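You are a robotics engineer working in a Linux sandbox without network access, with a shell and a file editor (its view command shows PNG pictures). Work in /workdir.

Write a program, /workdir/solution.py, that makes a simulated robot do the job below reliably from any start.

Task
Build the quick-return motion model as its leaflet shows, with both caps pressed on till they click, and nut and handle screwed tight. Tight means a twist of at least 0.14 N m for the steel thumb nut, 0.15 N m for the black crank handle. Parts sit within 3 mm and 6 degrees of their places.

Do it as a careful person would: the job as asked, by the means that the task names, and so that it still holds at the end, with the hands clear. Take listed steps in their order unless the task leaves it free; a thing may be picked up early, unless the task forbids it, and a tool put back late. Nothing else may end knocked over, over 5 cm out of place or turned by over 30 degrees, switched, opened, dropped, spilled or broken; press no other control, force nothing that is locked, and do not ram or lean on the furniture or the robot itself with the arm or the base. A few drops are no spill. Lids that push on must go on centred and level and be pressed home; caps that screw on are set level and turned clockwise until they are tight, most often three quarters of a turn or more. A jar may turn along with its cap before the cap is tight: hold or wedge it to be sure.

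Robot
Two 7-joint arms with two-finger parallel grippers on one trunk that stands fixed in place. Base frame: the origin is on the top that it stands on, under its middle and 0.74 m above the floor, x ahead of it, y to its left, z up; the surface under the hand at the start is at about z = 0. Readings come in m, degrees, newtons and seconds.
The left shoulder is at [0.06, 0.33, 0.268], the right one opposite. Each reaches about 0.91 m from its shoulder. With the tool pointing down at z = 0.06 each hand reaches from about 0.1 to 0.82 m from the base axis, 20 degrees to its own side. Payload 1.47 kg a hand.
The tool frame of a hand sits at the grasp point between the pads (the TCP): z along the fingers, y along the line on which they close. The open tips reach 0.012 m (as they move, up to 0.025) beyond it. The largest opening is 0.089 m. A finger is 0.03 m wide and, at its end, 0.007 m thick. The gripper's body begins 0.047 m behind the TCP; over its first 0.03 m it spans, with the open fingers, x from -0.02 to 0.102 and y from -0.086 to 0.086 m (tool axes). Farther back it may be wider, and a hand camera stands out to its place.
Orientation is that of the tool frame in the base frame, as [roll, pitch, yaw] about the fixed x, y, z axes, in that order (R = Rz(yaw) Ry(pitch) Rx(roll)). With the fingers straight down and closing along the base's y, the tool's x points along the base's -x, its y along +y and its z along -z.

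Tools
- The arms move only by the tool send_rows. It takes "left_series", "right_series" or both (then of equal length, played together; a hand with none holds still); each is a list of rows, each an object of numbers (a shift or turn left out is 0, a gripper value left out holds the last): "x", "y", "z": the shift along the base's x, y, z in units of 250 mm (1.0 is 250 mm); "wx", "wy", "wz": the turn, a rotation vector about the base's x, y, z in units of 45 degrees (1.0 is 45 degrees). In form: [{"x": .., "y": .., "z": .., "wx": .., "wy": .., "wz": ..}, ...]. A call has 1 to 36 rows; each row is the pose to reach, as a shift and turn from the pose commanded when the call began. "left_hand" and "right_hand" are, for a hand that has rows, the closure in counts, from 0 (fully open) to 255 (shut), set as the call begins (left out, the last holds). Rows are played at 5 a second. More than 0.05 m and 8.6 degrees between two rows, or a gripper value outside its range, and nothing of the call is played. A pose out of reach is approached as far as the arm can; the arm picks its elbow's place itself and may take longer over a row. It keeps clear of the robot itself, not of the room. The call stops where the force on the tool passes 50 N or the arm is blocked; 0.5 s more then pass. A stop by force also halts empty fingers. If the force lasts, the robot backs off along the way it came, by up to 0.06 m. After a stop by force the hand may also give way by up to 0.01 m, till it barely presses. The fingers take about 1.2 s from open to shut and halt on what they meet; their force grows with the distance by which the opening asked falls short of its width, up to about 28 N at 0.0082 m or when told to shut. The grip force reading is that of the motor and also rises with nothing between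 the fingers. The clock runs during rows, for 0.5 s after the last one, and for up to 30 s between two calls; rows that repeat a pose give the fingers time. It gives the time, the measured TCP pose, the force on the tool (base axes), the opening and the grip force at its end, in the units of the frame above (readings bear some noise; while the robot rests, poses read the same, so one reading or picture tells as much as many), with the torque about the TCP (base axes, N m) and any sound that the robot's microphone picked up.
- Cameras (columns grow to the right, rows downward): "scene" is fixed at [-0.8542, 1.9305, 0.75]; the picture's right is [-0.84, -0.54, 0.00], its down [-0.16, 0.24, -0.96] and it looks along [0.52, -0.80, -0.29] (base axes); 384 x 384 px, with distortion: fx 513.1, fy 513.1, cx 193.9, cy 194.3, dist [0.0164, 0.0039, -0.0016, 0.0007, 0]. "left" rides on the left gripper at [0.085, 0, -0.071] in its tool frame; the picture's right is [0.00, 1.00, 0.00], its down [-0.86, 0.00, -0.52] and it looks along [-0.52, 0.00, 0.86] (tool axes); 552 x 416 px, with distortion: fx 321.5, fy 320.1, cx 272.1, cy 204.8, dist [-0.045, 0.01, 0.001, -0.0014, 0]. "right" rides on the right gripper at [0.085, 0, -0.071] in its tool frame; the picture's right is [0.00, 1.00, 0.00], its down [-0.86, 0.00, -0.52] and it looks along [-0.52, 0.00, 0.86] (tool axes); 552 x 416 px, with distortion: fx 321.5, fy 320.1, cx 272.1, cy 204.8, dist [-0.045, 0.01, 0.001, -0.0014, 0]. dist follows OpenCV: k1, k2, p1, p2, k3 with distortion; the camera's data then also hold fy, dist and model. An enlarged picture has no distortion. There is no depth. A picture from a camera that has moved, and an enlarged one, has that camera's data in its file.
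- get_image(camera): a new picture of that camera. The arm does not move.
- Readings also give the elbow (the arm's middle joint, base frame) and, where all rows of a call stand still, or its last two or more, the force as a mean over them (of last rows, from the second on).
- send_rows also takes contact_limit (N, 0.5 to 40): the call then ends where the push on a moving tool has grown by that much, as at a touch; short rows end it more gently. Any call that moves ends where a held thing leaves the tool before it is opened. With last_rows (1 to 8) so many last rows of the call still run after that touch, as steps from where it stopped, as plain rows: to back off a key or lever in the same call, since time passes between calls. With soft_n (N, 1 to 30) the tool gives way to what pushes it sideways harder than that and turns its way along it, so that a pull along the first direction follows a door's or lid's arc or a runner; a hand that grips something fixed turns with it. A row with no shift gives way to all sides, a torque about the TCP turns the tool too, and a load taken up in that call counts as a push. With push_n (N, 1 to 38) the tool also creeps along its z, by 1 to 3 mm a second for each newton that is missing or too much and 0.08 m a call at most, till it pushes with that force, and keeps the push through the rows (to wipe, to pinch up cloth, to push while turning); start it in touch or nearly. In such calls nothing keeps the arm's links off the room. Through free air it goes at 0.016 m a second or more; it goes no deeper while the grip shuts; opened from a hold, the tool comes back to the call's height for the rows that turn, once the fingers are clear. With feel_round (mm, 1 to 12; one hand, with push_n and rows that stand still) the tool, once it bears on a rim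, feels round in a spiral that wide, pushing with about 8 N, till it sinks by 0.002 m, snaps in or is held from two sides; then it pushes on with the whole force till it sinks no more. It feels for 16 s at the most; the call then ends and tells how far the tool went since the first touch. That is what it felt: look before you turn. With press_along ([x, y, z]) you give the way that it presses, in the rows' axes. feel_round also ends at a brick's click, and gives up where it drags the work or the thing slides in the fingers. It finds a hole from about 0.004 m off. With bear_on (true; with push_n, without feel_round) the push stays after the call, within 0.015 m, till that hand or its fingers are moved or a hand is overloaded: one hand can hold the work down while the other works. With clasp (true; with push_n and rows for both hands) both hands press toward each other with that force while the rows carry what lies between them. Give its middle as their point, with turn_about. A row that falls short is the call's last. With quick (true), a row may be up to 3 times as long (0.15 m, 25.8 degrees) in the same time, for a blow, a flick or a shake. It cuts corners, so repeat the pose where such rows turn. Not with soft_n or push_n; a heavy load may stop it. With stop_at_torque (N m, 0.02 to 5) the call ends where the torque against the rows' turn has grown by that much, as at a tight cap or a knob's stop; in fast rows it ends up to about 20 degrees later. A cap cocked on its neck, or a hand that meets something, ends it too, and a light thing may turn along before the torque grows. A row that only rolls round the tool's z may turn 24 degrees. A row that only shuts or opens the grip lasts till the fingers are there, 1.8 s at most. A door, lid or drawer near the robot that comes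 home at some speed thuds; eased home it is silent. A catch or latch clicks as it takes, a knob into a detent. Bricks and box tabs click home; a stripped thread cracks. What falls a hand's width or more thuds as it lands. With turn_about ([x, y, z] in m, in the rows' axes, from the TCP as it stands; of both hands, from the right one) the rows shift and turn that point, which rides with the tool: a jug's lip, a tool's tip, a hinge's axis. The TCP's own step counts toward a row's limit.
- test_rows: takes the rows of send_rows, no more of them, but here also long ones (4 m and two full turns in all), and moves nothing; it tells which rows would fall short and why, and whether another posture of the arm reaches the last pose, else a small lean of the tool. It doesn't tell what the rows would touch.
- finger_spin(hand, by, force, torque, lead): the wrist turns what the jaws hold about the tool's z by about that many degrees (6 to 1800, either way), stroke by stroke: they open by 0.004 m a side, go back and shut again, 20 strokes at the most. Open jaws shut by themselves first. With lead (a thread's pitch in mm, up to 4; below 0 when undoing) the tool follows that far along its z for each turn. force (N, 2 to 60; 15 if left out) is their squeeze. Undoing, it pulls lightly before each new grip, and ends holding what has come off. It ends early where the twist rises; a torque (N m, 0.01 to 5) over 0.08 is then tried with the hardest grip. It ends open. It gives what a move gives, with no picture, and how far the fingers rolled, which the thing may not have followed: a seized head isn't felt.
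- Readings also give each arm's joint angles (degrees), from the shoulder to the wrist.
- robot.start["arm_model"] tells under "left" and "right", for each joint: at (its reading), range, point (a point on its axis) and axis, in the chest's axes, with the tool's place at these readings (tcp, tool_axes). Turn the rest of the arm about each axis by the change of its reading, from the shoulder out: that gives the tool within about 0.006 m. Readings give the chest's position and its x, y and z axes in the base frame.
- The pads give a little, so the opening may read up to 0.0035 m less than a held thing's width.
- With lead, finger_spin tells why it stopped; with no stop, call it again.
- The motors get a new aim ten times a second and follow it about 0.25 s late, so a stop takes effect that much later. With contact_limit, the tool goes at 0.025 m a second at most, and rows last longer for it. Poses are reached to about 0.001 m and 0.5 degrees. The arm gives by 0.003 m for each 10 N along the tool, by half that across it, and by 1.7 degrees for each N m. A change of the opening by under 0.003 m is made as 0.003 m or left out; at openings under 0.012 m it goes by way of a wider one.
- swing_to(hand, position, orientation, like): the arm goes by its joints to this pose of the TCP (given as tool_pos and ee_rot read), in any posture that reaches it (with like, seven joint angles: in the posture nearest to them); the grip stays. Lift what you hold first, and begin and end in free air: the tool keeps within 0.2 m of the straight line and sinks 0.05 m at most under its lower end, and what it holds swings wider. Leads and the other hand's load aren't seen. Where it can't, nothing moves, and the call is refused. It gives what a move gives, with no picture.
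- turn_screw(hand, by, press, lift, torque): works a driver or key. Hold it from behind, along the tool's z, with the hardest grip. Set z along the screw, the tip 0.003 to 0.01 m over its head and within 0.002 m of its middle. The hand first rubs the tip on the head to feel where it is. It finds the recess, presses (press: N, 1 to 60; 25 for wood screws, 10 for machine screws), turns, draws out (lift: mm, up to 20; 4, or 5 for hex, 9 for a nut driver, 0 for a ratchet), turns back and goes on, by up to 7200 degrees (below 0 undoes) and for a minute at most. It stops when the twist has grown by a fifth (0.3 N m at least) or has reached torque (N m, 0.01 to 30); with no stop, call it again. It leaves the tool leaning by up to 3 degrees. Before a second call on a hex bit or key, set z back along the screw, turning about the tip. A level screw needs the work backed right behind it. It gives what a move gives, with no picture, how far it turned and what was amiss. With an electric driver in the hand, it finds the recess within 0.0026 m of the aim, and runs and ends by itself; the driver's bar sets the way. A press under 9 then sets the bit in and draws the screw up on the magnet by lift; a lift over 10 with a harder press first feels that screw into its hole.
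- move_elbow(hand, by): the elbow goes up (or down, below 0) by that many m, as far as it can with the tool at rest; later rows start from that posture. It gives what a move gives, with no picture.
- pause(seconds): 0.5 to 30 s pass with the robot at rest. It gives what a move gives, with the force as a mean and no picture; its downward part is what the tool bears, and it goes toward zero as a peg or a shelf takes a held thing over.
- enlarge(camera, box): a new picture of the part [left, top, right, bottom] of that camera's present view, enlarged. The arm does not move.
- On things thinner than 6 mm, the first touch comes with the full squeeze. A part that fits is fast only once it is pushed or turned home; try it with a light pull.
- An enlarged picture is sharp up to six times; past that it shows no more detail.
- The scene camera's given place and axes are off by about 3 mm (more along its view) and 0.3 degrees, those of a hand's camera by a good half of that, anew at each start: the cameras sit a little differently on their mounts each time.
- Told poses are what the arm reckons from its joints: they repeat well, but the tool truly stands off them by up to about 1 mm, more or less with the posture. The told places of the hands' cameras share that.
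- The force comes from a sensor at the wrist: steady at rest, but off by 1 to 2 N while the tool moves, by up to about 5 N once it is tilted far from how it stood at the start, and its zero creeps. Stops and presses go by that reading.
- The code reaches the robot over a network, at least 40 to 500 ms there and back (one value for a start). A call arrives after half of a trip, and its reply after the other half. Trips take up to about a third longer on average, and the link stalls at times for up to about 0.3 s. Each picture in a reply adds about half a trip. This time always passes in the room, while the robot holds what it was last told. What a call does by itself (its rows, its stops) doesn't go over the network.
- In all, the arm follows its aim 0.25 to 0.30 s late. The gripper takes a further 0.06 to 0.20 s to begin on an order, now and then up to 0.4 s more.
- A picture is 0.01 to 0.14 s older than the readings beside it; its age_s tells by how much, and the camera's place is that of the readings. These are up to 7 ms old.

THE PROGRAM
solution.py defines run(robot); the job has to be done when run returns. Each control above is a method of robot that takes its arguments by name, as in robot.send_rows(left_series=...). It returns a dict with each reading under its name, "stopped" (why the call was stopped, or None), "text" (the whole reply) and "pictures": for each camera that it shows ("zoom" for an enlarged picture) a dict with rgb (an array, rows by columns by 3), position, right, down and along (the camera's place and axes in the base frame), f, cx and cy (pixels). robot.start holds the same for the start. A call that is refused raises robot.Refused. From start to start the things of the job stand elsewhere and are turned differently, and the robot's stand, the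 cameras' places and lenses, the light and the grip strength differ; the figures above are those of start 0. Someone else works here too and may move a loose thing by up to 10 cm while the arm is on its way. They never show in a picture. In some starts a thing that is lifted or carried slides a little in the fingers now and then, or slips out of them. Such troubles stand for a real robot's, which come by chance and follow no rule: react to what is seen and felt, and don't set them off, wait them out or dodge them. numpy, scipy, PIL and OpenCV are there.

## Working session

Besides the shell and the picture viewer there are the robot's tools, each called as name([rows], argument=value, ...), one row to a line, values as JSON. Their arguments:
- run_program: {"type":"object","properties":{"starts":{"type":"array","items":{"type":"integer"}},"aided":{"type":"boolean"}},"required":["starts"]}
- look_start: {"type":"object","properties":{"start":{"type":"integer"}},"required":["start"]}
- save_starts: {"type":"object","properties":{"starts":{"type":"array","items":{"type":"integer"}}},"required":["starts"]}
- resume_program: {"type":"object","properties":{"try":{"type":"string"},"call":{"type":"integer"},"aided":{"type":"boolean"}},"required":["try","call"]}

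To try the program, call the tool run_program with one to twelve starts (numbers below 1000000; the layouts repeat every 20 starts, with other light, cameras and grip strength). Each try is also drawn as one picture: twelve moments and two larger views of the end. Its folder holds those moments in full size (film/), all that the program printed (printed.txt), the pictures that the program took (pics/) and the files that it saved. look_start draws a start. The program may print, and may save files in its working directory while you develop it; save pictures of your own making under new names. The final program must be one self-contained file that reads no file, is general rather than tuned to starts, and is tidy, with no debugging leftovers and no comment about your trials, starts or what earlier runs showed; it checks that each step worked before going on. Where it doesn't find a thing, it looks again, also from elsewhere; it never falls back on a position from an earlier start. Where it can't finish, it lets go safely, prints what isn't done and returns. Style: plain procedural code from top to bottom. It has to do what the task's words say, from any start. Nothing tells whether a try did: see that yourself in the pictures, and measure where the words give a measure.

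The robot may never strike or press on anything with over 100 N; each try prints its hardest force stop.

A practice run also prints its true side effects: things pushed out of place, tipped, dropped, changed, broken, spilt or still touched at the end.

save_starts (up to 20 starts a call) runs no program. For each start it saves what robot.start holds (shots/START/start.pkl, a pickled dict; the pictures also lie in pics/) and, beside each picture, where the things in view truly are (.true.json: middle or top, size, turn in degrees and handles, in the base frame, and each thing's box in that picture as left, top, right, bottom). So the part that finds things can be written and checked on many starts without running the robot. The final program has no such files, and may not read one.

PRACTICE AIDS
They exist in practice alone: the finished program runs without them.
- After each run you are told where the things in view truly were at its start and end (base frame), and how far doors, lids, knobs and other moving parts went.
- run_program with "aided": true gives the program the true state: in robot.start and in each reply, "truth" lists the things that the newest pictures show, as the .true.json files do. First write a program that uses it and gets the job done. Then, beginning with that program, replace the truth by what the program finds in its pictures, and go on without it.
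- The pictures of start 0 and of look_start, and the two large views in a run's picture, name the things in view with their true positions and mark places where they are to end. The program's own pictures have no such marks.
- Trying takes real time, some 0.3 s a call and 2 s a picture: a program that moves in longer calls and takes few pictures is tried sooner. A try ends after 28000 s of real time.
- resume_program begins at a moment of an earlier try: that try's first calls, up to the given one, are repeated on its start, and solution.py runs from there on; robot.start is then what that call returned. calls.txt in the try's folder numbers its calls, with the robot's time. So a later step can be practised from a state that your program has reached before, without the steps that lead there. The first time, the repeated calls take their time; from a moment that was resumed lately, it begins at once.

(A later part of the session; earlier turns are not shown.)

```bash
cd /workdir && cat src/35_search.py
```

```text
# ---------------------------------------------------------------- finding things in pictures

HUES = {"red": (1.0, -0.08, 16), "orange": (0.55, -0.6, 16), "yellow": (0.13, -0.75, 15), "brass": (0.2, -0.9, 15),
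        "green": (-0.5, -0.42, 25), "blue": (-0.38, 0.42, 25), "sky": (-0.14, 0.14, 35), "wood": (0.2, -0.27, 22)}
DIRECTIONS = 8


def ramp(values, low, high):
    return np.clip((values - low) / (high - low), 0, 1)


def coarse(view):
    """The view at about a pixel a millimetre, with maps of its colours and of its edges by direction."""
    if view.coarse is None:
        distance = (view.camera[2, 3] - 10) / max(-view.camera[2, 2], 0.5)
        ratio = min(1.0, (1.1 if distance > 300 else 1.8) * distance / view.focal)
        rgb = cv2.resize(view.rgb.astype(np.float32), None, fx=ratio, fy=ratio, interpolation=cv2.INTER_AREA)
        free = cv2.resize(view.free * 255, rgb.shape[1::-1], interpolation=cv2.INTER_AREA) == 255
        small = make_view(rgb, view.camera, view.focal * ratio, (view.centre + 0.5) * ratio - 0.5, free.astype(np.uint8))
        small.scale = small.focal / distance
        logs = np.log(np.maximum(rgb, 0) + 5)
        small.chroma = logs[..., [0, 2]] - logs[..., 1:2]
        ground = cv2.resize(np.uint8(np.clip(rgb[..., 1], 0, 255)), None, fx=0.25, fy=0.25, interpolation=cv2.INTER_AREA)
        ground = cv2.resize(cv2.medianBlur(ground, int(7 * small.scale) * 2 + 1), rgb.shape[1::-1])
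        small.lightness = (rgb[..., 1] + 5) / (ground + np.float32(5))
        gx, gy, bright = slopes(small, 0)
        xx, xy, yy = (gx * gx).sum(2), (gx * gy).sum(2), (gy * gy).sum(2)
        strength, angle = np.sqrt(xx + yy), np.arctan2(2 * xy, xx - yy) / 2
        sharp = np.maximum(strength - 0.6 * cv2.blur(strength, (9, 9)) - 0.3, 0)
        sharp = free * sharp / (sharp + 1 + 0.015 * bright)
        layers = [np.uint8(255 * sharp * ramp(np.abs(np.cos(angle - np.pi * i / DIRECTIONS)), 0.8, 0.95))
                  for i in range(DIRECTIONS)]
        small.edges = np.array([cv2.GaussianBlur(cv2.dilate(layer, np.ones((3, 3))), (0, 0), 0.8) for layer in layers])
        small.sharp, small.open, small.slopes, small.rgb = np.uint8(255 * sharp), small.free.copy(), None, None
        view.coarse = small
    return view.coarse


def likeness(small, colour):
    """How much each pixel of a coarse view looks like the colour, from 0 to 255."""
    if colour not in small.likeness:
        depth = np.hypot(small.chroma[..., 0], small.chroma[..., 1])
        if colour in HUES:
            red, blue, spread = HUES[colour]
            usual = float(np.hypot(red, blue))
            cosine = (small.chroma[..., 0] * red + small.chroma[..., 1] * blue) / (depth * usual + 1e-6)
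            like = ramp(cosine, *np.cos(np.radians([1.6 * spread, 0.7 * spread])).tolist())
            like *= ramp(depth / usual, *((0.55, 0.75) if colour == "blue" else (0.3, 0.6)))
            like *= ramp(depth / usual, 2.2, 1.7) if colour in ("sky", "wood") else 1
        else:
            like = ramp(depth, 0.2, 0.09)
            like *= ramp(small.lightness, 0.85, 1.25) if colour == "white" else 1
            like = (0.5 + 0.5 * like) * ramp(depth, 0.3, 0.2) * ramp(small.lightness, 1.05, 0.7) if colour == "black" else like
        small.likeness[colour] = np.uint8(255 * like * small.open)
    return small.likeness[colour]


def draw_evenly(weights, count):
    """For each row of weights, the numbers of count entries, spread evenly by weight."""
    totals = np.cumsum(weights + 1e-9, axis=1, dtype=float)
    rows = np.arange(len(weights))[:, None]
    marks = np.searchsorted((totals / totals[:, -1:] + rows).ravel(), rows + (np.arange(count) + 0.5) / count)
    return marks - rows * weights.shape[1]


def match_outlines(model, rotations, small, centre, shifts):
    """How well the model fits, for each rotation (rows) and each shift in pixels from the centre (columns)."""
    sight = unit(small.camera[:3, 3] - centre) @ rotations
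    a, b = sight @ model.face_a.T > 0, sight @ model.face_b.T > 0
    across = np.sqrt(np.maximum(1 - (sight @ model.tangent.T) ** 2, 0))
    rim = draw_evenly(((a != b) + 0.3 * (a & b & model.crease)) * across * model.length, 48)
    skin = np.flatnonzero(model.coloured)[::1 + model.coloured.sum() // 400]
    skin = skin[draw_evenly(np.maximum(sight @ model.normal[skin].T, 0), 20)]
    outward = model.face_a[rim] + model.face_b[rim]
    outward = unit(outward - sight[:, None] * (outward * sight[:, None]).sum(2, keepdims=True))
    edge, ahead, inner, outer = [project(small, centre + (points - model.centre) @ rotations.transpose(0, 2, 1))[0]
                                 for points in (model.edge[rim], model.edge[rim] + model.tangent[rim], model.skin[skin],
                                                (model.edge[rim] + 3.5 * outward)[:, ::3])]
    run = ahead - edge
    layer = np.round(np.arctan2(run[..., 0], -run[..., 1]) / np.pi * DIRECTIONS).astype(int) % DIRECTIONS
    low = np.floor(np.minimum(edge.min((0, 1)), outer.min((0, 1))) + shifts.min(0)).astype(int) - 9
    size = np.ceil(np.maximum(edge.max((0, 1)), outer.max((0, 1))) + shifts.max(0)).astype(int) + 9 - low
    maps = np.array([cv2.warpAffine(image, np.c_[np.eye(2), -low], size.tolist(), flags=cv2.INTER_NEAREST)
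                     for image in (*small.edges, likeness(small, model.colour))]).ravel()
    steps = np.round(shifts).astype(int) @ (1, size[0])
    merit = np.zeros((len(rotations), len(shifts)), np.float32)
    for pixels, layers, weight in ((edge, layer, 1.0), (inner, DIRECTIONS, 0.5), (outer, DIRECTIONS, -0.2)):
        for cells in (np.round(pixels - low).astype(int) @ (1, size[0]) + layers * size.prod()).T:
            merit += maps[cells[:, None] + steps] * np.float32(weight / 255 / pixels.shape[1])
    return merit


def onto_level(view, pixels, level):
    """The points at the given height that show at the pixels."""
    rays = np.c_[(pixels - view.centre) / view.focal, np.ones(len(pixels))] @ view.camera[:3, :3].T
    return view.camera[:3, 3] + rays * ((level - view.camera[2, 3]) / np.minimum(rays[:, 2], -1e-3))[:, None]


def likely_spots(kind, small, level, region):
    """Pixels where the middle of such a thing may be, in groups that are seen from nearly the same side."""
    model = kind.model
    window = (int(small.scale * np.clip(model.radius, 7, 30)) | 1,) * 2
    likely = cv2.blur(likeness(small, model.colour), window) > (25 if model.colour in HUES else 50)
    if kind.slab is None:
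        likely &= cv2.dilate(small.edges.max(0), np.ones(window)) > 75
    stride = int(small.scale * (2.2 if kind.slab is None else 4.5))
    pixels = np.argwhere(likely[::stride, ::stride])[:, ::-1] * stride
    points = onto_level(small, pixels, level)
    wanted = region(points)
    pixels, points = pixels[wanted], points[wanted]
    cells = np.floor(pixels / (small.focal * (0.25 if kind.slab is None else 0.6))) @ (1, 100)
    return [(pixels[cells == cell], points[cells == cell]) for cell in np.unique(cells)]


def resting_turns(kind, rest):
    spins = kind.spins if abs(rest[2, 2]) > 0.5 else 1
    count = 1 if spins == 0 else int(np.clip(1.4 * kind.model.radius, 24, 240) / spins)
    return np.array([turn(Z, 360 / max(spins, 1) * i / count) @ rest for i in range(count)])


def rough_poses(kind, view, floor, region):
    """The best matches of the thing as it may rest on the floor: rows of (merit, pose, view)."""
    small, model, found = coarse(view), kind.model, []
    for rest in kind.rests:
        rotations, level = resting_turns(kind, rest), floor - ((kind.cloud - model.centre) @ rest[2]).min()
        for pixels, points in likely_spots(kind, small, level, region):
            centre = points.mean(0)
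            merit = match_outlines(model, rotations, small, centre, pixels - project(small, centre)[0])
            best = merit.max(0)
            for _ in range(3):
                spot = best.argmax()
                rotation = rotations[merit[:, spot].argmax()]
                found.append((best[spot], pose(points[spot] - rotation @ model.centre, rotation), view))
                best[np.linalg.norm(points - points[spot], axis=1) < 12] = -1
    return found


def best_tilt(kind, frame, view):
    """The best match among poses that are tilted, turned and shifted a little from the given one."""
    small, model = coarse(view), kind.model
    half = np.diff(model.bounds, axis=0)[0] / 2
    limits = np.minimum(np.array([18, 20, 6]) / np.array([max(half[1:]), max(half[::2]), max(half[:2])]), 0.8)
    draws = np.random.default_rng(0).uniform(-1, 1, (700, 3))
    draws = np.vstack([np.zeros(3), draws[np.linalg.norm(draws[:, :2], axis=1) < 1] * (1, 1, kind.spins > 0)])
    rotations = frame[:3, :3] @ Rotation.from_rotvec(draws * limits).as_matrix()
    shifts = np.array(list(itertools.product(range(-4, 5), repeat=2))) * round(small.scale)
    centre = place(frame, model.centre)
    merit = match_outlines(model, rotations, small, centre, shifts)
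    merit -= 0.06 * np.linalg.norm(draws[:, :2], axis=1, keepdims=True)
    row, column = np.unravel_index(merit.argmax(), merit.shape)
    centre = onto_level(small, project(small, centre)[0] + shifts[[column]], centre[2])[0]
    return merit.max(), pose(centre - rotations[row] @ model.centre, rotations[row])


def cover_of(small, points, grow):
    """The pixels of a coarse view on which the points fall, with the gaps between them closed."""
    cover = np.zeros(small.free.shape, np.uint8)
    pixels = np.round(project(small, points)[0]).astype(int)
    pixels = pixels[((pixels >= 0) & (pixels < cover.shape[::-1])).all(1)]
    cover[pixels[:, 1], pixels[:, 0]] = 1
    return cv2.dilate(cover, np.ones((int(2 * grow * small.scale) | 1,) * 2)) > 0


def explain(views, thing):
    """Takes a thing that has been found out of the maps in which the others are sought."""
    points = np.vstack([thing.kind.model.edge, thing.kind.model.skin])
    if thing.kind.slab is not None:
        points = points[points[:, 2] > thing.kind.slab[1, 2] + 0.1]
    for small in map(coarse, views):
        cover = cover_of(small, place(thing.pose, points), 1.2)
        small.edges[:, cover] //= 3
        small.open[cover] = 0
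        small.likeness.clear()


def support(model, frame, views, others=()):
    """How well the pictures bear the pose out, from 0 to 1: by edges all round, by colour and by clean faces."""
    total, weights, colours, seen = 0.0, 1e-3, [[]], 0.0
    for view in views:
        index, outline = edges_in_view(model, frame, view, others)
        if len(index) < 6:
            continue
        small, m = coarse(view), match_edges(model, frame, view, index, 0.6)
        rim = project(small, m.points)[0]
        met = m.clear * np.exp(-0.5 * (m.miss / (0.25 + 0.6 / m.scale)) ** 2) * (0.4 + 0.6 * sample(small.open, rim))
        lengths = m.length * np.where(outline, 1.0, 0.4)
        outward = (model.face_a[index] + model.face_b[index]) @ frame[:3, :3].T
        out = m.direction * np.sign((m.direction * outward).sum(1, keepdims=True)) @ view.camera[:3, :3]
        sector = (np.arctan2(out[:, 1], out[:, 0]) / np.pi * 4 + 4).astype(int) % 8
        shares = lengths / (np.bincount(sector, lengths)[sector] + 3) ** 0.65
        total, weights = total + met @ shares, weights + shares.sum()
        facing = ((place(inverse(frame), view.camera[:3, 3]) - model.skin) * model.normal).sum(1) > 0
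        skin = np.flatnonzero(facing & model.coloured)
        skin = skin[::1 + len(skin) // 200]
        skin = skin[visible(model, frame, view, model.skin[skin], others)]
        if len(skin):
            colours.append(sample(likeness(small, model.colour), project(small, place(frame, model.skin[skin]))[0]) / 255)
            seen = max(seen, sample(view.free, project(view, place(frame, model.edge[::7]))[0]).mean())
    colours = np.concatenate(colours)
    fit = Record(edges=total / weights, colour=colours.mean() if len(colours) else 0.0, seen=seen, clutter=0)
    fit.score = fit.edges * (0.4 + 0.6 * ramp(fit.colour, 0, 0.6)) * ramp(seen, 0, 0.6)
    return fit


def same_pose(kind, a, b, distance, angle):
    if np.linalg.norm(place(a, kind.model.centre) - place(b, kind.model.centre)) > distance:
        return False
    return min(turn_size((a @ alike)[:3, :3] @ b[:3, :3].T) for alike in kind.alike) < angle


def floor_under(things, points):
    """The height of the table or of the board under each point."""
    heights = np.zeros(len(points))
    for thing in things:
        if thing.kind.slab is not None:
            over = (np.abs(place(inverse(thing.pose), points)[:, :2]) < thing.kind.slab[1, :2] - 1).all(1)
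            heights[over] = thing.kind.slab[1, 2]
    return heights


def height_over_floor(things, kind, frame):
    points = place(frame, kind.cloud)
    return (points[:, 2] - floor_under(things, points)).min()


def dropped(things, kind, frame, view):
    """The pose moved along the line of sight till the thing touches the table or a board."""
    sight = place(frame, kind.model.centre) - view.camera[:3, 3]
    for _ in range(2):
        frame = shifted(frame, -sight / sight[2] * height_over_floor(things, kind, frame))
    return frame


def fitted(things, kind, frame, view, views, lean):
    """A rough pose from one view, fitted to all the views and scored; lean is how much it may tilt."""
    frame = dropped(things, kind, frame, view)
    frame = refine(kind.model, frame, [view], (3, 1.5), prior=belief(frame, (9, 9, 3), (lean, lean, 20)))
    frame = refine(kind.model, frame, views, (4, 2, 1, 0.7),
                   prior=belief(dropped(things, kind, frame, view), (9, 9, 1 if kind.fixed else 4), (lean, lean, 20)))
    fit = support(kind.model, frame, views)
    height = height_over_floor(things, kind, frame)
    fit.score *= ramp(height, -12, -2.5) * (0.7 + 0.3 * ramp(height, 20, 11)) * (0.93 if lean > 1 else 1)
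    fit.score *= 0.85 if frame[2, 2] < 0 and not kind.flips else 1
    return Record(kind=kind, pose=frame, fit=fit, placed=False)


def candidates(things, kind, views, region, count):
    """Poses of such a thing that the pictures suggest, fitted and scored, best first."""
    floor = 0 if kind.slab is not None else TRAY_TOP
    rough = sorted([row for view in views for row in rough_poses(kind, view, floor, region)], key=lambda row: -row[0])
    kept = []
    for row in rough:
        if row[0] > 0.6 * rough[0][0] and len(kept) < count and \
                not any(same_pose(kind, row[1], other[1], max(10, kind.model.radius / 3), 40) for other in kept):
            kept.append(row)
    found = []
    for merit, frame, view in kept:
        near = [other for other in views if sample(other.free, project(other, place(frame, kind.cloud[::50]))[0]).any()]
        found.append(fitted(things, kind, frame, view, near, 0.3))
        if not kind.fixed:
            better, frame = best_tilt(kind, frame, view)
            if better > 0.8 * rough[0][0]:
                found.append(fitted(things, kind, frame, view, near, 20))
    return sorted(found, key=lambda thing: -thing.fit.score)


def fittings_of(tray, views):
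    """The wooden rests and the pin holder of a parts board, in the arrangement that the pictures show."""
    def woodenness(fittings):
        tops = np.vstack([place(thing.pose, thing.kind.cloud[thing.kind.cloud[:, 2] > 9]) for thing in fittings])
        return np.max([sample(likeness(small, "wood"), project(small, tops)[0]) for small in map(coarse, views)], 0).mean()

    return max(([Record(kind=kind, pose=tray.pose @ alike @ pose((*at, TRAY_TOP)), placed=False) for kind, at in fittings]
                for fittings in TRAY_FITTINGS for alike in TRAY.alike), key=woodenness)


def find_leaflet(views, middle):
    """The pose of the middle of the leaflet's front foot, from its foot line and the lower ends of its sides."""
    upward, half = turn(Y, LEAFLET_LEAN) @ Z, LEAFLET_WIDTH / 2
    foot = np.linspace(-half, half, 28)[:, None] * Y
    sides = np.array([side * half * Y + height * upward for side in (-1, 1) for height in range(6, 60, 9)])
    points, runs = np.vstack([foot, sides]), np.vstack([np.tile(Y, (len(foot), 1)), np.tile(upward, (len(sides), 1))])

    def merit(frame, shifts):
        met = np.zeros((len(shifts), len(points)))
        for small in map(coarse, views):
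            world = place(frame, points) + shifts[:, None]
            pixels = project(small, world)[0]
            run = project(small, world + runs @ frame[:3, :3].T)[0] - pixels
            layer = np.round(np.arctan2(run[..., 0], -run[..., 1]) / np.pi * DIRECTIONS).astype(int) % DIRECTIONS
            cells = np.clip(np.round(pixels), 0, np.array(small.free.shape[::-1]) - 1).astype(int)
            met = np.maximum(met, small.edges[layer, cells[..., 1], cells[..., 0]])
        return met.mean(1) - 0.3 * shifts[:, 0]

    frame = pose((560, middle, 0))
    for turns, ahead, aside in ((range(-12, 13), range(-70, 70, 2), range(-200, 201, 40)),
                                ((-0.5, 0, 0.5), range(-12, 5), range(-60, 61, 2))):
        shifts = np.array(list(itertools.product(ahead, aside, [0])), float)
        frames = [frame @ pose(axes=turn(Z, angle)) for angle in turns]
        merits = np.array([merit(turned, shifts @ turned[:3, :3].T) for turned in frames])
        row, column = np.unravel_index(merits.argmax(), merits.shape)
        frame = frames[row] @ pose(shifts[column])
    return frame
```

```bash
cd /workdir && cat src/40_arm.py src/45_travel.py src/50_look.py
```

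```text
# ---------------------------------------------------------------- the arms and the room

OPEN = 88.9
LENS = np.array([85.0, 0.0, -70.5])
SIGHT = unit([-0.517, 0.0, 0.856])


def pointing_down(yaw, lean=0.0):
    """Tool axes with the camera on the side given by yaw; a positive lean turns the camera's view downward."""
    return turn(Z, yaw) @ turn(Y, -lean) @ np.diag([1.0, -1.0, -1.0])


def finger_tip(width):
    """How far the finger tips reach beyond the tool point at this opening."""
    return np.sqrt(55.0 ** 2 - (width / 2 - 9) ** 2) - 29.5


@functools.cache
def hand_boxes(width):
    """The hand as boxes (low corner, high corner) in the tool's frame; the first two are the pads."""
    tip, gap = finger_tip(width), width / 2
    finger = [[(-15.5, gap, tip - 40), (15.5, gap + 7, tip)],
              [(-8, gap + 7, tip - 42), (8, gap + 14, tip - 9)],
              [(-14, gap, tip - 55), (14, gap + 22, tip - 39)],
              [(-7, 30, -88), (7, 62 + 0.3 * width, tip - 52)]]
    boxes = [np.sort(np.array(box, float) * (1, side, 1), axis=0) for box in finger for side in (1, -1)]
    return np.array(boxes + [[(-25, -52, -80), (25, 52, -46)], [(-38, -52, -175), (38, 52, -80)],
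                             [(-56, -17, -119), (-28, 17, -81)], [(76, -13, -99), (112, 13, -63)],
                             [(30, -6, -124), (80, 6, -86)]])


def box_corners(boxes):
    return np.stack([boxes[..., i, :][..., range(3), range(3)] for i in map(list, itertools.product((0, 1), repeat=3))],
                    axis=-2)


def box_gaps(boxes, points):
    """The distance from each point to the nearest box; negative inside one."""
    beyond = np.maximum(boxes[:, None, 0] - points, points - boxes[:, None, 1])
    return (np.linalg.norm(np.maximum(beyond, 0), axis=2) + np.minimum(beyond.max(2), 0)).min(0)


def new_hand(name, start):
    chain, chest = start["arm_model"][name], np.array(start["chest position"]) * 1000
    return Record(name=name, zero=np.array(chain["at"]), limits=np.array(chain["range"]), axes=unit(chain["axis"]),
                  points=np.array(chain["point"]) * 1000 + chest, outward=1 if name == "left" else -1,
                  home=pose(np.array(chain["tcp"]) * 1000 + chest,
                            Rotation.from_matrix(np.transpose(chain["tool_axes"])).as_matrix()),
                  focal=start["pictures"][name]["f"],
                  centre=(start["pictures"][name]["cx"], start["pictures"][name]["cy"]), load=None, tint=np.ones(3),
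                  mount=pose(LENS, np.c_[Y, np.cross(SIGHT, Y), SIGHT]))


def take_readings(cell, reply):
    for hand in cell.hands:
        hand.tool = pose(np.array(reply[hand.name + "_tool_pos"]) * 1000,
                         Rotation.from_euler("xyz", reply[hand.name + "_ee_rot"], degrees=True).as_matrix())
        hand.joints = np.array(reply[hand.name + "_joint angles"])
        hand.width = reply[hand.name + "_gripper_width"] * 1000
        hand.force = np.array(reply[hand.name + "_contact_force"])
        hand.moment = np.array(reply[hand.name + "_moment"])
    return reply


def arm_chain(hand, joints):
    """The tool's pose, and a point on and the direction of each joint's axis."""
    frame, points, axes = np.eye(4), [], []
    rotations = Rotation.from_rotvec(hand.axes * (joints - hand.zero)[:, None], degrees=True).as_matrix()
    for axis, point, rotation in zip(hand.axes, hand.points, rotations):
        points.append(place(frame, point))
        axes.append(frame[:3, :3] @ axis)
        frame = frame @ pose(point - rotation @ point, rotation)
    return frame @ hand.home, np.array(points), np.array(axes)


def posture(hand, goal, twist=0.0, near=None):
    """Joint angles that reach the goal with the upper arm twisted as given, well within their limits, or None."""
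    if near is None:
        wrist = place(goal, (0, 0, -247)) - hand.points[0]
        swing = heading(wrist) - twist / 2
        near = np.array([swing, 0, twist, 80, 0, 80, heading(wrist) - heading(goal[:3, 0] - goal[:3, 2] * goal[2, 0])])
    joints, moving = np.array(near, float), [0, 1, 3, 4, 5, 6]
    for _ in range(25):
        tool, points, axes = arm_chain(hand, joints)
        miss = np.r_[goal[:3, 3] - tool[:3, 3], 300 * Rotation.from_matrix(goal[:3, :3] @ tool[:3, :3].T).as_rotvec()]
        if np.linalg.norm(miss) < 0.3:
            joints = (joints + 180) % 360 - 180
            room = np.minimum(joints - hand.limits[:, 0], hand.limits[:, 1] - joints)
            return joints if room.min() > 4 and room[3] > 8 else None
        effect = np.vstack([np.cross(axes, tool[:3, 3] - points).T, 300 * axes.T])[:, moving]
        step = np.degrees(np.linalg.solve(effect.T @ effect + 60 * np.eye(6), effect.T @ miss))
        joints[moving] += step / max(1, np.abs(step).max() / 25)
    return None


def arm_balls(hand, joints):
    """Centres and radii of balls that fill the arm from the shoulder to the gripper, and the tool's pose."""
    tool, points, _ = arm_chain(hand, joints)
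    spine = np.array([points[1], points[2], points[3], points[4], points[6], place(tool, (0, 0, -110))])
    centres, index, _ = spread(spine[:-1], spine[1:], 40)
    return centres, np.array([85.0, 80.0, 80.0, 60.0, 52.0])[index], tool


def hand_points(hand, tool, width):
    """Corners of the hand and points of what it holds."""
    points = box_corners(hand_boxes(round(width))).reshape(-1, 3)
    if hand.load is not None:
        points = np.vstack([points, place(hand.in_hand, hand.load.kind.cloud[::25])])
    return place(tool, points)


def room_gap(cell, hand, joints, width):
    """How far the arm stays from the table, the walls, the shelf, the mast, the leaflet and the arms' feet."""
    centres, radii, tool = arm_balls(hand, joints)
    extras = hand_points(hand, tool, width)
    points, sizes = np.vstack([centres, extras]), np.r_[radii, np.zeros(len(extras))]
    fixtures = np.array([[(735, -2e3, -9), (2e3, 2e3, 2e3)], [(-2e3, -2e3, -9), (2e3, cell.wall, 2e3)],
                         [(490, -2e3, 640), (2e3, 2e3, 2e3)], [(-110, -50, -9), (55, 50, 85)],
                         [(-110, -30, 85), (75, 30, 130)], [(-220, -25, 130), (10, 25, 900)]])
    leaflet = np.array([[(0, -cell.leaflet_reach, 0), (150, cell.leaflet_reach, 300)]])
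    gaps = np.minimum(box_gaps(fixtures, points),
                      box_gaps(leaflet, place(inverse(cell.leaflet @ pose(axes=turn(Y, LEAFLET_LEAN))), points)))
    feet = np.array([arm.points[0] * (1, 1, 0) + (0, 0, z) for arm in cell.hands for z in range(20, 280, 40)])
    own = np.linalg.norm(points[len(centres) - 4:, None] - feet, axis=2).min(1) - 52 - sizes[len(centres) - 4:]
    return min((gaps - sizes).min(), own.min(), (centres[:, 2] - radii).min() - 20)


def arms_gap(hand, joints, other, other_joints):
    """How far the two arms, and what they hold, stay from each other."""
    balls = []
    for arm, angles in ((hand, joints), (other, other_joints)):
        centres, radii, tool = arm_balls(arm, angles)
        extras = hand_points(arm, tool, arm.width)[::3]
        balls.append((np.vstack([centres, extras]), np.r_[radii, np.full(len(extras), 12.0)]))
    (mine, my_radii), (theirs, their_radii) = balls
    return (np.linalg.norm(mine[:, None] - theirs, axis=2) - my_radii[:, None] - their_radii).min()


def reach(cell, hand, goal, width, margin=6.0, spare=0.0):
    """Joint angles for the goal that keep the margin from the room and let the wrist turn by spare, or None."""
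    close = np.linalg.norm(goal[:3, 3] - hand.tool[:3, 3]) < 160 and turn_size(goal[:3, :3] @ hand.tool[:3, :3].T) < 25
    for twist in [None] * int(close) + [0, 35, -35, 70, -70]:
        joints = posture(hand, goal, near=hand.joints) if twist is None else posture(hand, goal, twist)
        if joints is not None and abs(joints[6]) < 171 - spare and room_gap(cell, hand, joints, width) > margin:
            return joints
    return None


def rows_along(poses, origin):
    """Poses as rows of send_rows: shifts and turns from the origin."""
    rows = []
    for frame in poses:
        shift = (frame[:3, 3] - origin[:3, 3]) / 250
        rotation = Rotation.from_matrix(frame[:3, :3] @ origin[:3, :3].T).as_rotvec(degrees=True) / 45
        rows.append(dict(zip(("x", "y", "z", "wx", "wy", "wz"), map(float, np.r_[shift, rotation]))))
    return rows


def between(first, last, share):
    rotation = Rotation.from_matrix(last[:3, :3] @ first[:3, :3].T).as_rotvec()
    return pose(first[:3, 3] + share * (last[:3, 3] - first[:3, 3]),
                Rotation.from_rotvec(share * rotation).as_matrix() @ first[:3, :3])


def move(cell, hand, goal, step=30.0, width=None, rest=0, **options):
    """Moves the tool in a straight line, step mm a row; the fingers go to the width as it starts."""
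    origin = hand.tool
    count = max(np.linalg.norm(goal[:3, 3] - origin[:3, 3]) / step, turn_size(goal[:3, :3] @ origin[:3, :3].T) / 7)
    count = int(np.clip(np.ceil(count), 1, 36 - rest))
    rows = rows_along([between(origin, goal, (i + 1) / count) for i in range(count)] + [goal] * rest, origin)
    if width is not None:
        options[hand.name + "_hand"] = int(np.clip(round(255 * (1 - width / OPEN)), 0, 255))
    return take_readings(cell, cell.robot.send_rows(**{hand.name + "_series": rows}, **options))


def set_fingers(cell, hand, width):
    return move(cell, hand, hand.tool, width=width)


def swing(cell, hand, goal, joints):
    angles = Rotation.from_matrix(goal[:3, :3]).as_euler("xyz", degrees=True)
    return take_readings(cell, cell.robot.swing_to(hand=hand.name, position=(goal[:3, 3] / 1000).tolist(),
                                                   orientation=angles.tolist(), like=joints.tolist()))
# ---------------------------------------------------------------- getting about

CRUISE = 110.0


def other_hand(cell, hand):
    return cell.hands[hand is cell.hands[0]]


def standing(cell):
    """The things whose place is known and that no hand holds."""
    return [thing for thing in cell.things if thing.pose is not None and all(thing is not h.load for h in cell.hands)]


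def surroundings(things, near=None):
    """What a hand must not touch, all or near a point: points on the things, and the boards as slabs."""
    points = np.vstack([np.zeros((0, 3))] + [place(thing.pose, thing.kind.cloud) for thing in things])
    return Record(points=points if near is None else points[np.linalg.norm(points - near, axis=1) < 190],
                  slabs=[(inverse(thing.pose), thing.kind.slab[None]) for thing in things if thing.kind.slab is not None])


def boxes_gap(around, frame, boxes):
    """How far boxes in the frame stay from the table and the surroundings; 10 stands for more."""
    corners = place(frame, box_corners(boxes).reshape(-1, 3))
    gap = min([10.0, corners[:, 2].min()] + [box_gaps(slab, place(back, corners)).min() for back, slab in around.slabs])
    points = place(inverse(frame), around.points[around.points[:, 2] > corners[:, 2].min() - gap])
    for group in (boxes[:6], boxes[6:]):
        if gap > 0 and len(group):
            near = points[((points > group[:, 0].min(0) - gap) & (points < group[:, 1].max(0) + gap)).all(1)]
            gap = min(gap, box_gaps(group, near).min(initial=gap))
    return gap


def hand_gap(around, tool, width, margin=0.0):
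    """How far the hand stays from the surroundings when it is grown sideways by the margin."""
    return boxes_gap(around, tool, hand_boxes(round(width)) + np.array([[-margin, -margin, 0], [margin, margin, 0]]))


def steps_between(first, last):
    count = 2 + int(np.abs((last - first) * (1, 1, 1, 1, 0.5, 0.5, 0.5)).max() / 3)
    return np.linspace(first, last, count + 1)[1:]


def way_is_clear(cell, hand, around, first, last):
    """Whether the arm can go by its joints from one posture to the other."""
    margin = min(4.0, room_gap(cell, hand, first, hand.width) - 1)
    for joints in steps_between(first, last):
        tool = arm_chain(hand, joints)[0]
        if room_gap(cell, hand, joints, hand.width) < margin:
            return False
        if hand_points(hand, tool, hand.width)[:, 2].min() < 80:
            load = [] if hand.load is None else [boxes_gap(around, tool @ hand.in_hand, hand.load.kind.model.bounds[None])]
            if min([hand_gap(around, tool, hand.width)] + load) < 3:
                return False
    return True


def raised(hand, tool, level):
    return shifted(tool, Z * max(0.0, level - hand_points(hand, tool, hand.width)[:, 2].min()))


def routes(cell, hand, goal, joints):
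    """Clear ways to the goal, the most direct first, as lists of (tool pose, joint angles)."""
    around = surroundings(standing(cell))
    middle = (hand.tool[:3, 3] + goal[:3, 3]) / 2
    stations = [pose((x, y, z), pointing_down(yaw)) for x, y, z in ((370, middle[1], 260), (380, 260 * hand.outward, 380))
                for yaw in (0, 70, -70)]
    for vias in [[]] + [via for level in (CRUISE, 200) for via in ([raised(hand, hand.tool, level)],
                        [raised(hand, goal, level)], [raised(hand, hand.tool, level), raised(hand, goal, level)])] + \
            [[raised(hand, hand.tool, 160), station, raised(hand, goal, 160)] for station in stations]:
        way = [(via, reach(cell, hand, via, hand.width)) for via in vias] + [(goal, joints)]
        postures = [hand.joints] + [angles for _, angles in way]
        if all(angles is not None for angles in postures) and \
                all(way_is_clear(cell, hand, around, a, b) for a, b in zip(postures, postures[1:])):
            yield way


def postures_along(hand, way):
    stops = [hand.joints] + [joints for _, joints in way]
    return [joints for a, b in zip(stops, stops[1:]) for joints in steps_between(a, b)[::-2]]


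def make_room(cell, hand, postures):
    """Parks the other arm if it is in the way of these postures; tells whether they are free."""
    other = other_hand(cell, hand)

    def gap(other_joints):
        return min(arms_gap(hand, joints, other, other_joints) for joints in postures)

    if gap(other.joints) > 25:
        return True
    for x, y, z in ((380, 330, 320), (330, 470, 320), (220, 580, 320), (300, 340, 440), (80, 640, 340)):
        goal = pose((x, y * other.outward, z), pointing_down(heading((x - 60, (y - 330) * other.outward))))
        joints = reach(cell, other, goal, other.width, margin=25)
        if joints is not None and gap(joints) > 50:
            for way in routes(cell, other, goal, joints):
                if min(arms_gap(other, angles, hand, hand.joints) for angles in postures_along(other, way)) > \
                        min(15, arms_gap(other, other.joints, hand, hand.joints) - 3) and follow(cell, other, way):
                    return True
    return False


def follow(cell, hand, way):
    for goal, joints in way:
        try:
            if swing(cell, hand, goal, joints)["stopped"]:
                return False
        except cell.robot.Refused:
            return False
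    return np.linalg.norm(hand.tool[:3, 3] - way[-1][0][:3, 3]) < 5


def travel(cell, hand, goal, joints=None):
    """Takes the tool to the goal through free air; tells whether it got there."""
    joints = reach(cell, hand, goal, hand.width) if joints is None else joints
    if joints is not None:
        for way in routes(cell, hand, goal, joints):
            began = hand.joints
            if make_room(cell, hand, postures_along(hand, way)) and follow(cell, hand, way):
                return True
            if np.abs(hand.joints - began).max() > 1:
                break
    return False




# ---------------------------------------------------------------- taking pictures

PICTURE = np.array([552.0, 416.0])
FINGER_FRAME = pose(axes=np.c_[X, -Z, Y])


def camera_of(hand, tool):
    """The pose of the hand's camera when the tool has the given pose."""
    return tool @ hand.mount


@functools.cache
def finger_model(width):
    """The ends of the fingers, with their outline only, in the frame FINGER_FRAME of the tool."""
    bodies, tip = [], finger_tip(width)
    for side in (1, -1):
        for breadth, short, radius, inner, outer in ((29.4, 1.35, 2.8, 0, 1.93), (32, 0.2, 4, 1.93, 6.83)):
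            low, high = sorted(side * (width / 2 + depth) for depth in (inner, outer))
            bodies.append(solid(rectangle(breadth, 40, radius), [(0, low), (0, high)], "black", (0, 20 + short - tip)))
    model = shape(bodies, 1.0)
    model.length[model.edge[:, 1] > 24 - tip] = 0
    model.crease[:] = False
    return model


def blank_out(view, points, grow):
    """Marks the outline of a convex thing as not showing the scene."""
    pixels, depth = project(view, points)
    if (depth > 20).sum() > 2:
        hull = cv2.convexHull(np.clip(pixels[depth > 20], -2e4, 2e4).astype(np.int32))
        cv2.fillConvexPoly(view.free, hull, 0)
        cv2.polylines(view.free, [hull], True, 0, int(2 * grow * view.focal / np.median(depth[depth > 20])) + 1)


def blank_out_robot(cell, hand, view):
    """Marks what the arms, the hands and the mast hide."""
    ring = np.c_[arc((0, 0), 1, 0, 330, 12), np.zeros(12)]
    for box in hand_boxes(round(hand.width))[:8]:
        blank_out(view, place(hand.tool, box_corners(box)), 1.0)
    if hand.load is not None:
        for body in hand.load.kind.model.bodies:
            rings = [np.c_[body.at + body.corners + grow * body.mitre, np.full(len(body.corners), z)]
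                     for grow, z in body.profile]
            blank_out(view, place(hand.tool @ hand.in_hand, np.vstack(rings)), 1.5)
    for arm in cell.hands:
        foot = arm.points[0] * (1, 1, 0)
        blank_out(view, np.vstack([foot + 64 * ring] + [foot + 55 * ring + z * Z for z in range(10, 280, 30)]), 1)
    other = other_hand(cell, hand)
    for box in hand_boxes(round(other.width)):
        blank_out(view, place(other.tool, box_corners(box)), 4)
    blank_out(view, box_corners(np.array([(-110, -52, 0), (70, 52, 130)], float)), 1)


def enlargement(cell, hand, low, high):
    picture = cell.robot.enlarge(camera=hand.name, box=[*map(float, low), *map(float, high)])["pictures"]["zoom"]
    return make_view(picture["rgb"], camera_of(hand, hand.tool), picture["f"], (picture["cx"], picture["cy"]))


def whole_view(hand, tool):
    return make_view(np.zeros((416, 552), np.uint8), camera_of(hand, tool), hand.focal, hand.centre)


def joined(tiles):
    """Enlargements of one camera's view as one picture, with their exposures matched."""
    first, extent = tiles[0], np.round(tiles[0].centre - tiles[-1].centre).astype(int) + tiles[0].rgb.shape[1::-1]
    total, weight = np.zeros((*extent[::-1], 3), np.float32), np.zeros(extent[::-1], np.float32)
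    for tile in tiles:
        ratio = first.focal / tile.focal
        shift = np.c_[ratio * np.eye(2), first.centre - ratio * tile.centre]
        fade = cv2.distanceTransform(np.pad(np.ones(tile.rgb.shape[:2], np.uint8), 1), cv2.DIST_L1, 3)[1:-1, 1:-1]
        rgb = cv2.warpAffine(tile.rgb.astype(np.float32), shift, extent.tolist(), flags=cv2.INTER_CUBIC,
                             borderMode=cv2.BORDER_REPLICATE)
        fade = cv2.warpAffine(np.minimum(fade, 20), shift, extent.tolist())
        both = (fade > 2) & (weight > 2)
        if both.any():
            rgb *= np.median(total[both][:, 1] / weight[both] / (rgb[both][:, 1] + 0.5))
        total += rgb * fade[..., None]
        weight += fade
    rgb = total / np.maximum(weight, 1e-3)[..., None]
    return make_view(rgb * 128 / np.median(rgb[..., 1]), first.camera, first.focal, first.centre, np.uint8(weight > 0))


def photograph(cell, hand, points, margin, detail):
    """A picture of the points and a margin round them, with at least so many pixels to the millimetre."""
    pixels, depth = project(whole_view(hand, hand.tool), points)
    rim = margin * hand.focal / depth[:, None]
    low, high = np.clip((pixels - rim).min(0), 0, PICTURE - 20), np.clip((pixels + rim).max(0), 20, PICTURE)
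    share = np.clip(min(((high - low) / PICTURE).max(), hand.focal / depth.mean() / detail), 1 / 6, 1)
    size, lap = PICTURE * share, 24 * share
    counts = np.maximum(np.ceil((high - low - lap) / (size - lap) - 0.12), 1).astype(int)
    span = np.minimum(counts * (size - lap) + lap, PICTURE)
    low = np.clip((low + high - span) / 2, 0, PICTURE - span)
    spots = [np.linspace(first, first + extent, count) for first, extent, count in zip(low, span - size, counts)]
    view = joined([enlargement(cell, hand, corner, corner + size) for corner in np.array(list(itertools.product(*spots)))])
    view.rgb = np.float16(view.rgb / hand.tint)
    view.free = cv2.erode(view.free, np.ones((7, 7)), borderValue=0)
    return view


def look(cell, hand, points, margin, detail):
    """A picture of points on the table."""
    view = photograph(cell, hand, points, margin, detail)
    blank_out_robot(cell, hand, view)
    return view


def calibrate(hand, view):
    """Learns from a picture of the table and the open fingers how the camera sits and what tint it has."""
    fingers, nominal = finger_model(OPEN), hand.mount
    own = make_view(view.rgb, nominal, view.focal, view.centre, view.free)
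    seen = refine(fingers, FINGER_FRAME, [own], (6, 4, 2, 1), prior=belief(FINGER_FRAME, (5, 5, 5), (0.1, 0.1, 0.1)))
    seen = refine(fingers, seen, [own], (0.5, 0.3, 0.2), prior=belief(FINGER_FRAME, (3, 3, 3), (0.5, 0.5, 0.5)))
    hand.mount = FINGER_FRAME @ inverse(seen) @ nominal
    colours = view.rgb[:len(view.rgb) * 3 // 5:8, ::8].reshape(-1, 3).astype(float) + 5
    warmth = colours[:, 0] / colours[:, 2]
    grey = colours[(warmth > np.percentile(warmth, 55)) & (warmth < np.percentile(warmth, 90))]
    hand.tint = np.median(grey / grey[:, 1:2], axis=0) / (1.02, 1.0, 0.97)
    view.rgb, view.camera = np.float16(view.rgb / hand.tint), camera_of(hand, hand.tool)
```

```bash
cd /workdir && cat dev/lib.py dev/d3.py dev/t_common.py dev/t_survey.py dev/build.sh
```

```text
import glob,pickle,json,sys,time
for f in sorted(glob.glob('/workdir/src/*.py')): exec(compile(open(f).read(),f,'exec'))
def start_of(s): return pickle.load(open(f'/workdir/shots/{s}/start.pkl','rb'))
def truth_of(s):
    seen={}
    for c in ['scene','left','right']:
        for t in json.load(open(f'/workdir/shots/{s%20}/pics/000_{c}.true.json'))['things']: seen[(t['name'],tuple(t['centre']))]=t
    return list(seen.values())
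np.set_printoptions(precision=2,suppress=True,linewidth=200)
def draw(view,items,k=1,others=(),im=None):
    if im is None: im=cv2.resize(np.clip(view.rgb[:,:,::-1],0,255).astype(np.uint8),None,fx=k,fy=k,interpolation=cv2.INTER_CUBIC)
    for model,T in items:
        idx,out=edges_in_view(model,T,view,others,most=3000)
        px=(project(view,place(T,model.edge[idx]))[0]+0.5)*k-0.5
        for p,o in zip(px,out): cv2.circle(im,(int(round(p[0]*16)),int(round(p[1]*16))),12,(0,0,255) if o else (0,255,0),-1,cv2.LINE_AA,4)
    return im
def sheet(ims,cols=2,out='/workdir/v/a.png',k=1):
    H=max(i.shape[0] for i in ims); W=max(i.shape[1] for i in ims)
    ims=[cv2.copyMakeBorder(i,0,H-i.shape[0],0,W-i.shape[1],0) for i in ims]
    while len(ims)%cols: ims=ims+[np.zeros_like(ims[0])]
    im=np.vstack([np.hstack(ims[i:i+cols]) for i in range(0,len(ims),cols)])
    cv2.imwrite(out,cv2.resize(im,None,fx=k,fy=k,interpolation=cv2.INTER_AREA))
def bundle(make,p,obs,free,reaches,K,sig=0.1,quiet=False):
    """obs: [views,T,T0]; K 6x6 prior stiffness"""
    p0=dict(p)
    for reach in reaches:
        m=make(p); D=[]; key=lambda m: np.c_[m.edge,4*m.face_a,4*m.face_b]
        for k in free:
            q=dict(p); q[k]+=0.05; m2=make(q); d,i=cKDTree(key(m2)).query(key(m))
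            dd=m2.edge[i]-m.edge; dd-=m2.tangent[i]*(dd*m2.tangent[i]).sum(1,keepdims=True); dd/=0.05
            dd[np.linalg.norm(dd,axis=1)>2.2]=0; D.append(dd)
        D=np.array(D).reshape(len(free),len(m.edge),3); n=len(free); N=n+6*len(obs); H=np.zeros((N,N)); g=np.zeros(N); blocks=[]
        for j,(vs,T,T0) in enumerate(obs):
            c=place(T,m.centre); s=n+6*j; cols=np.r_[:n,s:s+6]
            for v in vs:
                idx,out=edges_in_view(m,T,v,most=3000)
                if len(idx)<5: continue
                r=match_edges(m,T,v,idx,reach)
                blocks.append((cols,np.c_[np.einsum('kmi,mi->mk',D[:,idx]@T[:3,:3].T,r.direction),r.direction,np.cross(r.points-c,r.direction)],r.miss,r.clear*np.minimum(r.length,1)))
            H[s:s+6,s:s+6]+=K; g[s:s+6]+=K@np.r_[place(T0,m.centre)-c,Rotation.from_matrix(T0[:3,:3]@T[:3,:3].T).as_rotvec()]
        for i,k in enumerate(free): H[i,i]+=sig; g[i]+=sig*(p0[k]-p[k])
        st=np.zeros(N)
        for so in (.6,.35,.25):
            A=H.copy(); b=g.copy()
            for cols,J,ms,ws in blocks:
                w=ws/(1+((ms-J@st[cols])/(so*reach))**2)**2; A[np.ix_(cols,cols)]+=J.T*w@J; b[cols]+=J.T*w@ms
            st=np.linalg.solve(A,b)
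        for i,k in enumerate(free): p[k]+=st[i]
        for j,o in enumerate(obs):
            s=st[n+6*j:][:6]; o[1]=shifted(turned_about(o[1],place(o[1],m.centre),Rotation.from_rotvec(s[3:]).as_matrix()),s[:3])
    print(' '.join(f'{k}={p[k]:.2f}' for k in free))
    return make(p)
def survey_of(s):
    d=pickle.load(open(f'/workdir/data/survey{s}.pkl','rb')); M=pickle.load(open('/workdir/data/mounts.pkl','rb')); st=start_of(0)
    cell=Record(hands=[new_hand(n,st) for n in ('left','right')]); take_readings(cell,st); vs=[]
    for h in cell.hands: h.tool=pose((0,0,-5000))
    for v in d['views']:
        h=cell.hands[v['hand']=='right']; rgb=v['rgb'].astype(np.float32); h.tool=v['tool']; h.mount=M[s,h.name]
        w=make_view(rgb,camera_of(h,h.tool),v['focal'],v['centre'],cv2.erode((rgb.sum(2)>3).astype(np.uint8),np.ones((13,13)),borderValue=0))
        blank_out_robot(cell,h,w,True); h.tool=pose((0,0,-5000)); w.hand=h.name; w.y=v['y']; vs.append(w)
    return vs,d['truth']
NAMES={'motion board':BOARD,'parts board':TRAY,'blue crank wheel':WHEEL,'orange timing pin':PIN,'yellow slotted arm':ARM,'brass slide block':BLOCK,'guide rail':RAIL,'green ram':RAM,'black link':LINK,'curved red arrow':CURVED_ARROW,'double red arrow':DOUBLE_ARROW,'white push cap':CAP,'steel thumb nut':NUT,'black crank handle':HANDLE}
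def balanced(s):
    vs,ts=survey_of(s)
    for h in ('left','right'):
        px=np.vstack([v.rgb[::8,::8][v.free[::8,::8]>0] for v in vs if v.hand==h][:1])+5; w=px[:,0]/px[:,2]
        k=(w>np.percentile(w,45))&(w<np.percentile(w,90)); g=np.median(px[k]/px[k][:,1:2],0)/(1.02,1,0.97)
        for v in vs:
            if v.hand==h: v.rgb/=g.astype(np.float32)
    return vs,ts
def tilt(T): return angle_between(T[:3,2],Z)
exec(open('/workdir/dev/lib.py').read())
ORDER=[BOARD,TRAY,TRAY,WHEEL,ARM,RAM,DOUBLE_ARROW,CURVED_ARROW,PIN,BLOCK,LINK,RAIL,RAIL,HANDLE,CAP,CAP,NUT]
RN={id(k):n for n,k in NAMES.items()}
for s in map(int,sys.argv[1:]):
    vs,ts=balanced(s); things=[]; t0=time.time(); line=[]; out=[]; prev=None
    for k in ORDER:
        if k is WHEEL:
            mid=(things[1].pose[1,3]+things[2].pose[1,3])/2; leaf=find_leaflet(vs,mid); t=([t for t in ts+truth_of(s) if 'leaflet' in t['name']]+[dict(centre=(.626,mid/1000,0),yaw=-90)])[0]
            e=place(leaf,(96.5,0,0))-np.array(t['centre'])*1000; line.append('leaf %s %.0f'%(e[:2].round(),heading(leaf[:3,0])-90-t['yaw']))
            for tr in things[1:3]:
                fs=fittings_of(tr,vs); things+=fs; line.append('%d@%.0f'%(len(fs),fs[0].pose[0,3])); [explain(vs,f) for f in fs]
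        region=lambda p:(p[:,0]>120)&(p[:,0]<590)&(floor_under(things,p)<12)&(k.fixed or ~((place(inverse(leaf),p)[:,0]>-7)&(abs(place(inverse(leaf),p)[:,1])<240))&(abs(p[:,1]-mid)<600))
        if k is not prev: c=candidates(things,k,vs,region,3 if k is BOARD else 8)
        prev=k
        if not c: line.append(k.name+':none'); continue
        f=c[0]; p=place(f.pose,k.model.centre)
        c=[g for g in c if np.linalg.norm(place(g.pose,k.model.centre)-p)>(200 if k is TRAY else 13)]
        if k.fixed and f.fit.score<0.25: line.append('-'); continue
        things.append(f); explain(vs,f)
        tr=[t for t in ts if NAMES.get(t['name']) is k]; line.append('%s %.0f/%.0f'%(k.name.split()[-1][:4],100*f.fit.score,100*c[0].fit.score if c else 0))
        if tr:
            t=min(tr,key=lambda t:np.linalg.norm(np.array(t['centre'])*1000-p)); e=p-np.array(t['centre'])*1000; a=tilt(f.pose); b=t['tilt']
            if k.flips: a,b=min(a,180-a),min(b,180-b)
            if k is TRAY: e[2]=p[2]-4
            if np.linalg.norm(e[:2])>(7 if k is CURVED_ARROW else 3) or abs(e[2])>5 or abs(a-b)>12: out.append('   !! %s at %s err %s tilt %.0f/%d e%.2f c%.2f cl%.2f'%(k.name,p.round(),e.round(1),a,b,f.fit.edges,f.fit.colour,f.fit.clutter))
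    print(s,'%.0fs'%(time.time()-t0),' '.join(line)); [print(o) for o in out]
    pickle.dump([(t.kind.name,t.pose,0) for t in things],open(f'data/found{s}.pkl','wb'))

import pickle,json,time
np.set_printoptions(precision=1,suppress=True,linewidth=200)
def which(robot):
    ts=robot.start['truth']; ts=ts['things'] if isinstance(ts,dict) else ts
    return max(range(20),key=lambda s:sum(any(t['name']==u['name'] and np.abs(np.subtract(t['centre'],u['centre'])).max()<0.002 for u in truth_of(s)) for t in ts))
def truth_of(s):
    seen={}
    for c in ['scene','left','right']:
        for t in json.load(open(f'/workdir/shots/{s%20}/pics/000_{c}.true.json'))['things']: seen[(t['name'],tuple(t['centre']))]=t
    return list(seen.values())
def dump(name,x): pickle.dump(x,open(name,'wb'))

def run(robot):
    s=which(robot); by=[t for t in truth_of(s) if t['name']=='motion board'][0]['centre'][1]*1000
    cell=Record(robot=robot,hands=[new_hand(n,robot.start) for n in ('left','right')],wall=by-600,leaflet=pose((520,0,0),turn(Y,27)),leaflet_box=np.array([[(0,-500,0),(150,500,297)]],float))
    seen={}; plain=robot.enlarge
    def spy(**k):
        r=plain(**k); ts=r['truth']; ts=ts['things'] if isinstance(ts,dict) else ts
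        for t in ts: seen[(t['name'],tuple(t['centre']))]=t
        return r
    cell.robot=Record(enlarge=spy,swing_to=robot.swing_to,send_rows=robot.send_rows)
    take_readings(cell,robot.start); L,Rr=cell.hands; out=dict(layout=s,views=[],fingers=[],truth=[]); t0=time.time()
    def goto(h,y):
        R=pointing_down(0,31); g=pose(np.array([380,y,420.])-R@LENS,R); q=posture(h,g)
        gap=[room_gap(cell,h,h.joints+(q-h.joints)*k,88) for k in np.linspace(0,1,20)]
        if gap[-1]<0: return False
        r=swing(cell,h,g,q); print(round(min(gap)),r['stopped'] or '',end=' '); return True
    def shot(h,y):
        v=wide_view(cell,h,np.array([(150,y-200,0),(590,y+200,0)],float),3)
        out['views'].append(dict(rgb=v.rgb.astype(np.float16),camera=v.camera,focal=v.focal,centre=v.centre,free=v.free,hand=h.name,tool=h.tool,y=y))
    for h in (Rr,L):
        goto(h,330*h.outward); shot(h,330*h.outward)
        v=enlargement(cell,h,(0,0),PICTURE); out['fingers'].append((v.rgb,v.camera,v.focal,v.centre,h.tool,h.width,h.name))
    goto(Rr,-110); shot(Rr,-110)
    if by<-60 and goto(Rr,-530): shot(Rr,-530)
    else: goto(Rr,-330)
    goto(L,110); shot(L,110)
    if by>-60: goto(L,550); shot(L,550)
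    print(time.time()-t0)
    out['truth']=list(seen.values()); dump('survey.pkl',out)
#!/bin/bash
cd /workdir; cat src/*.py "$@" > solution.py; python3 -m py_compile solution.py && wc -l solution.py
```

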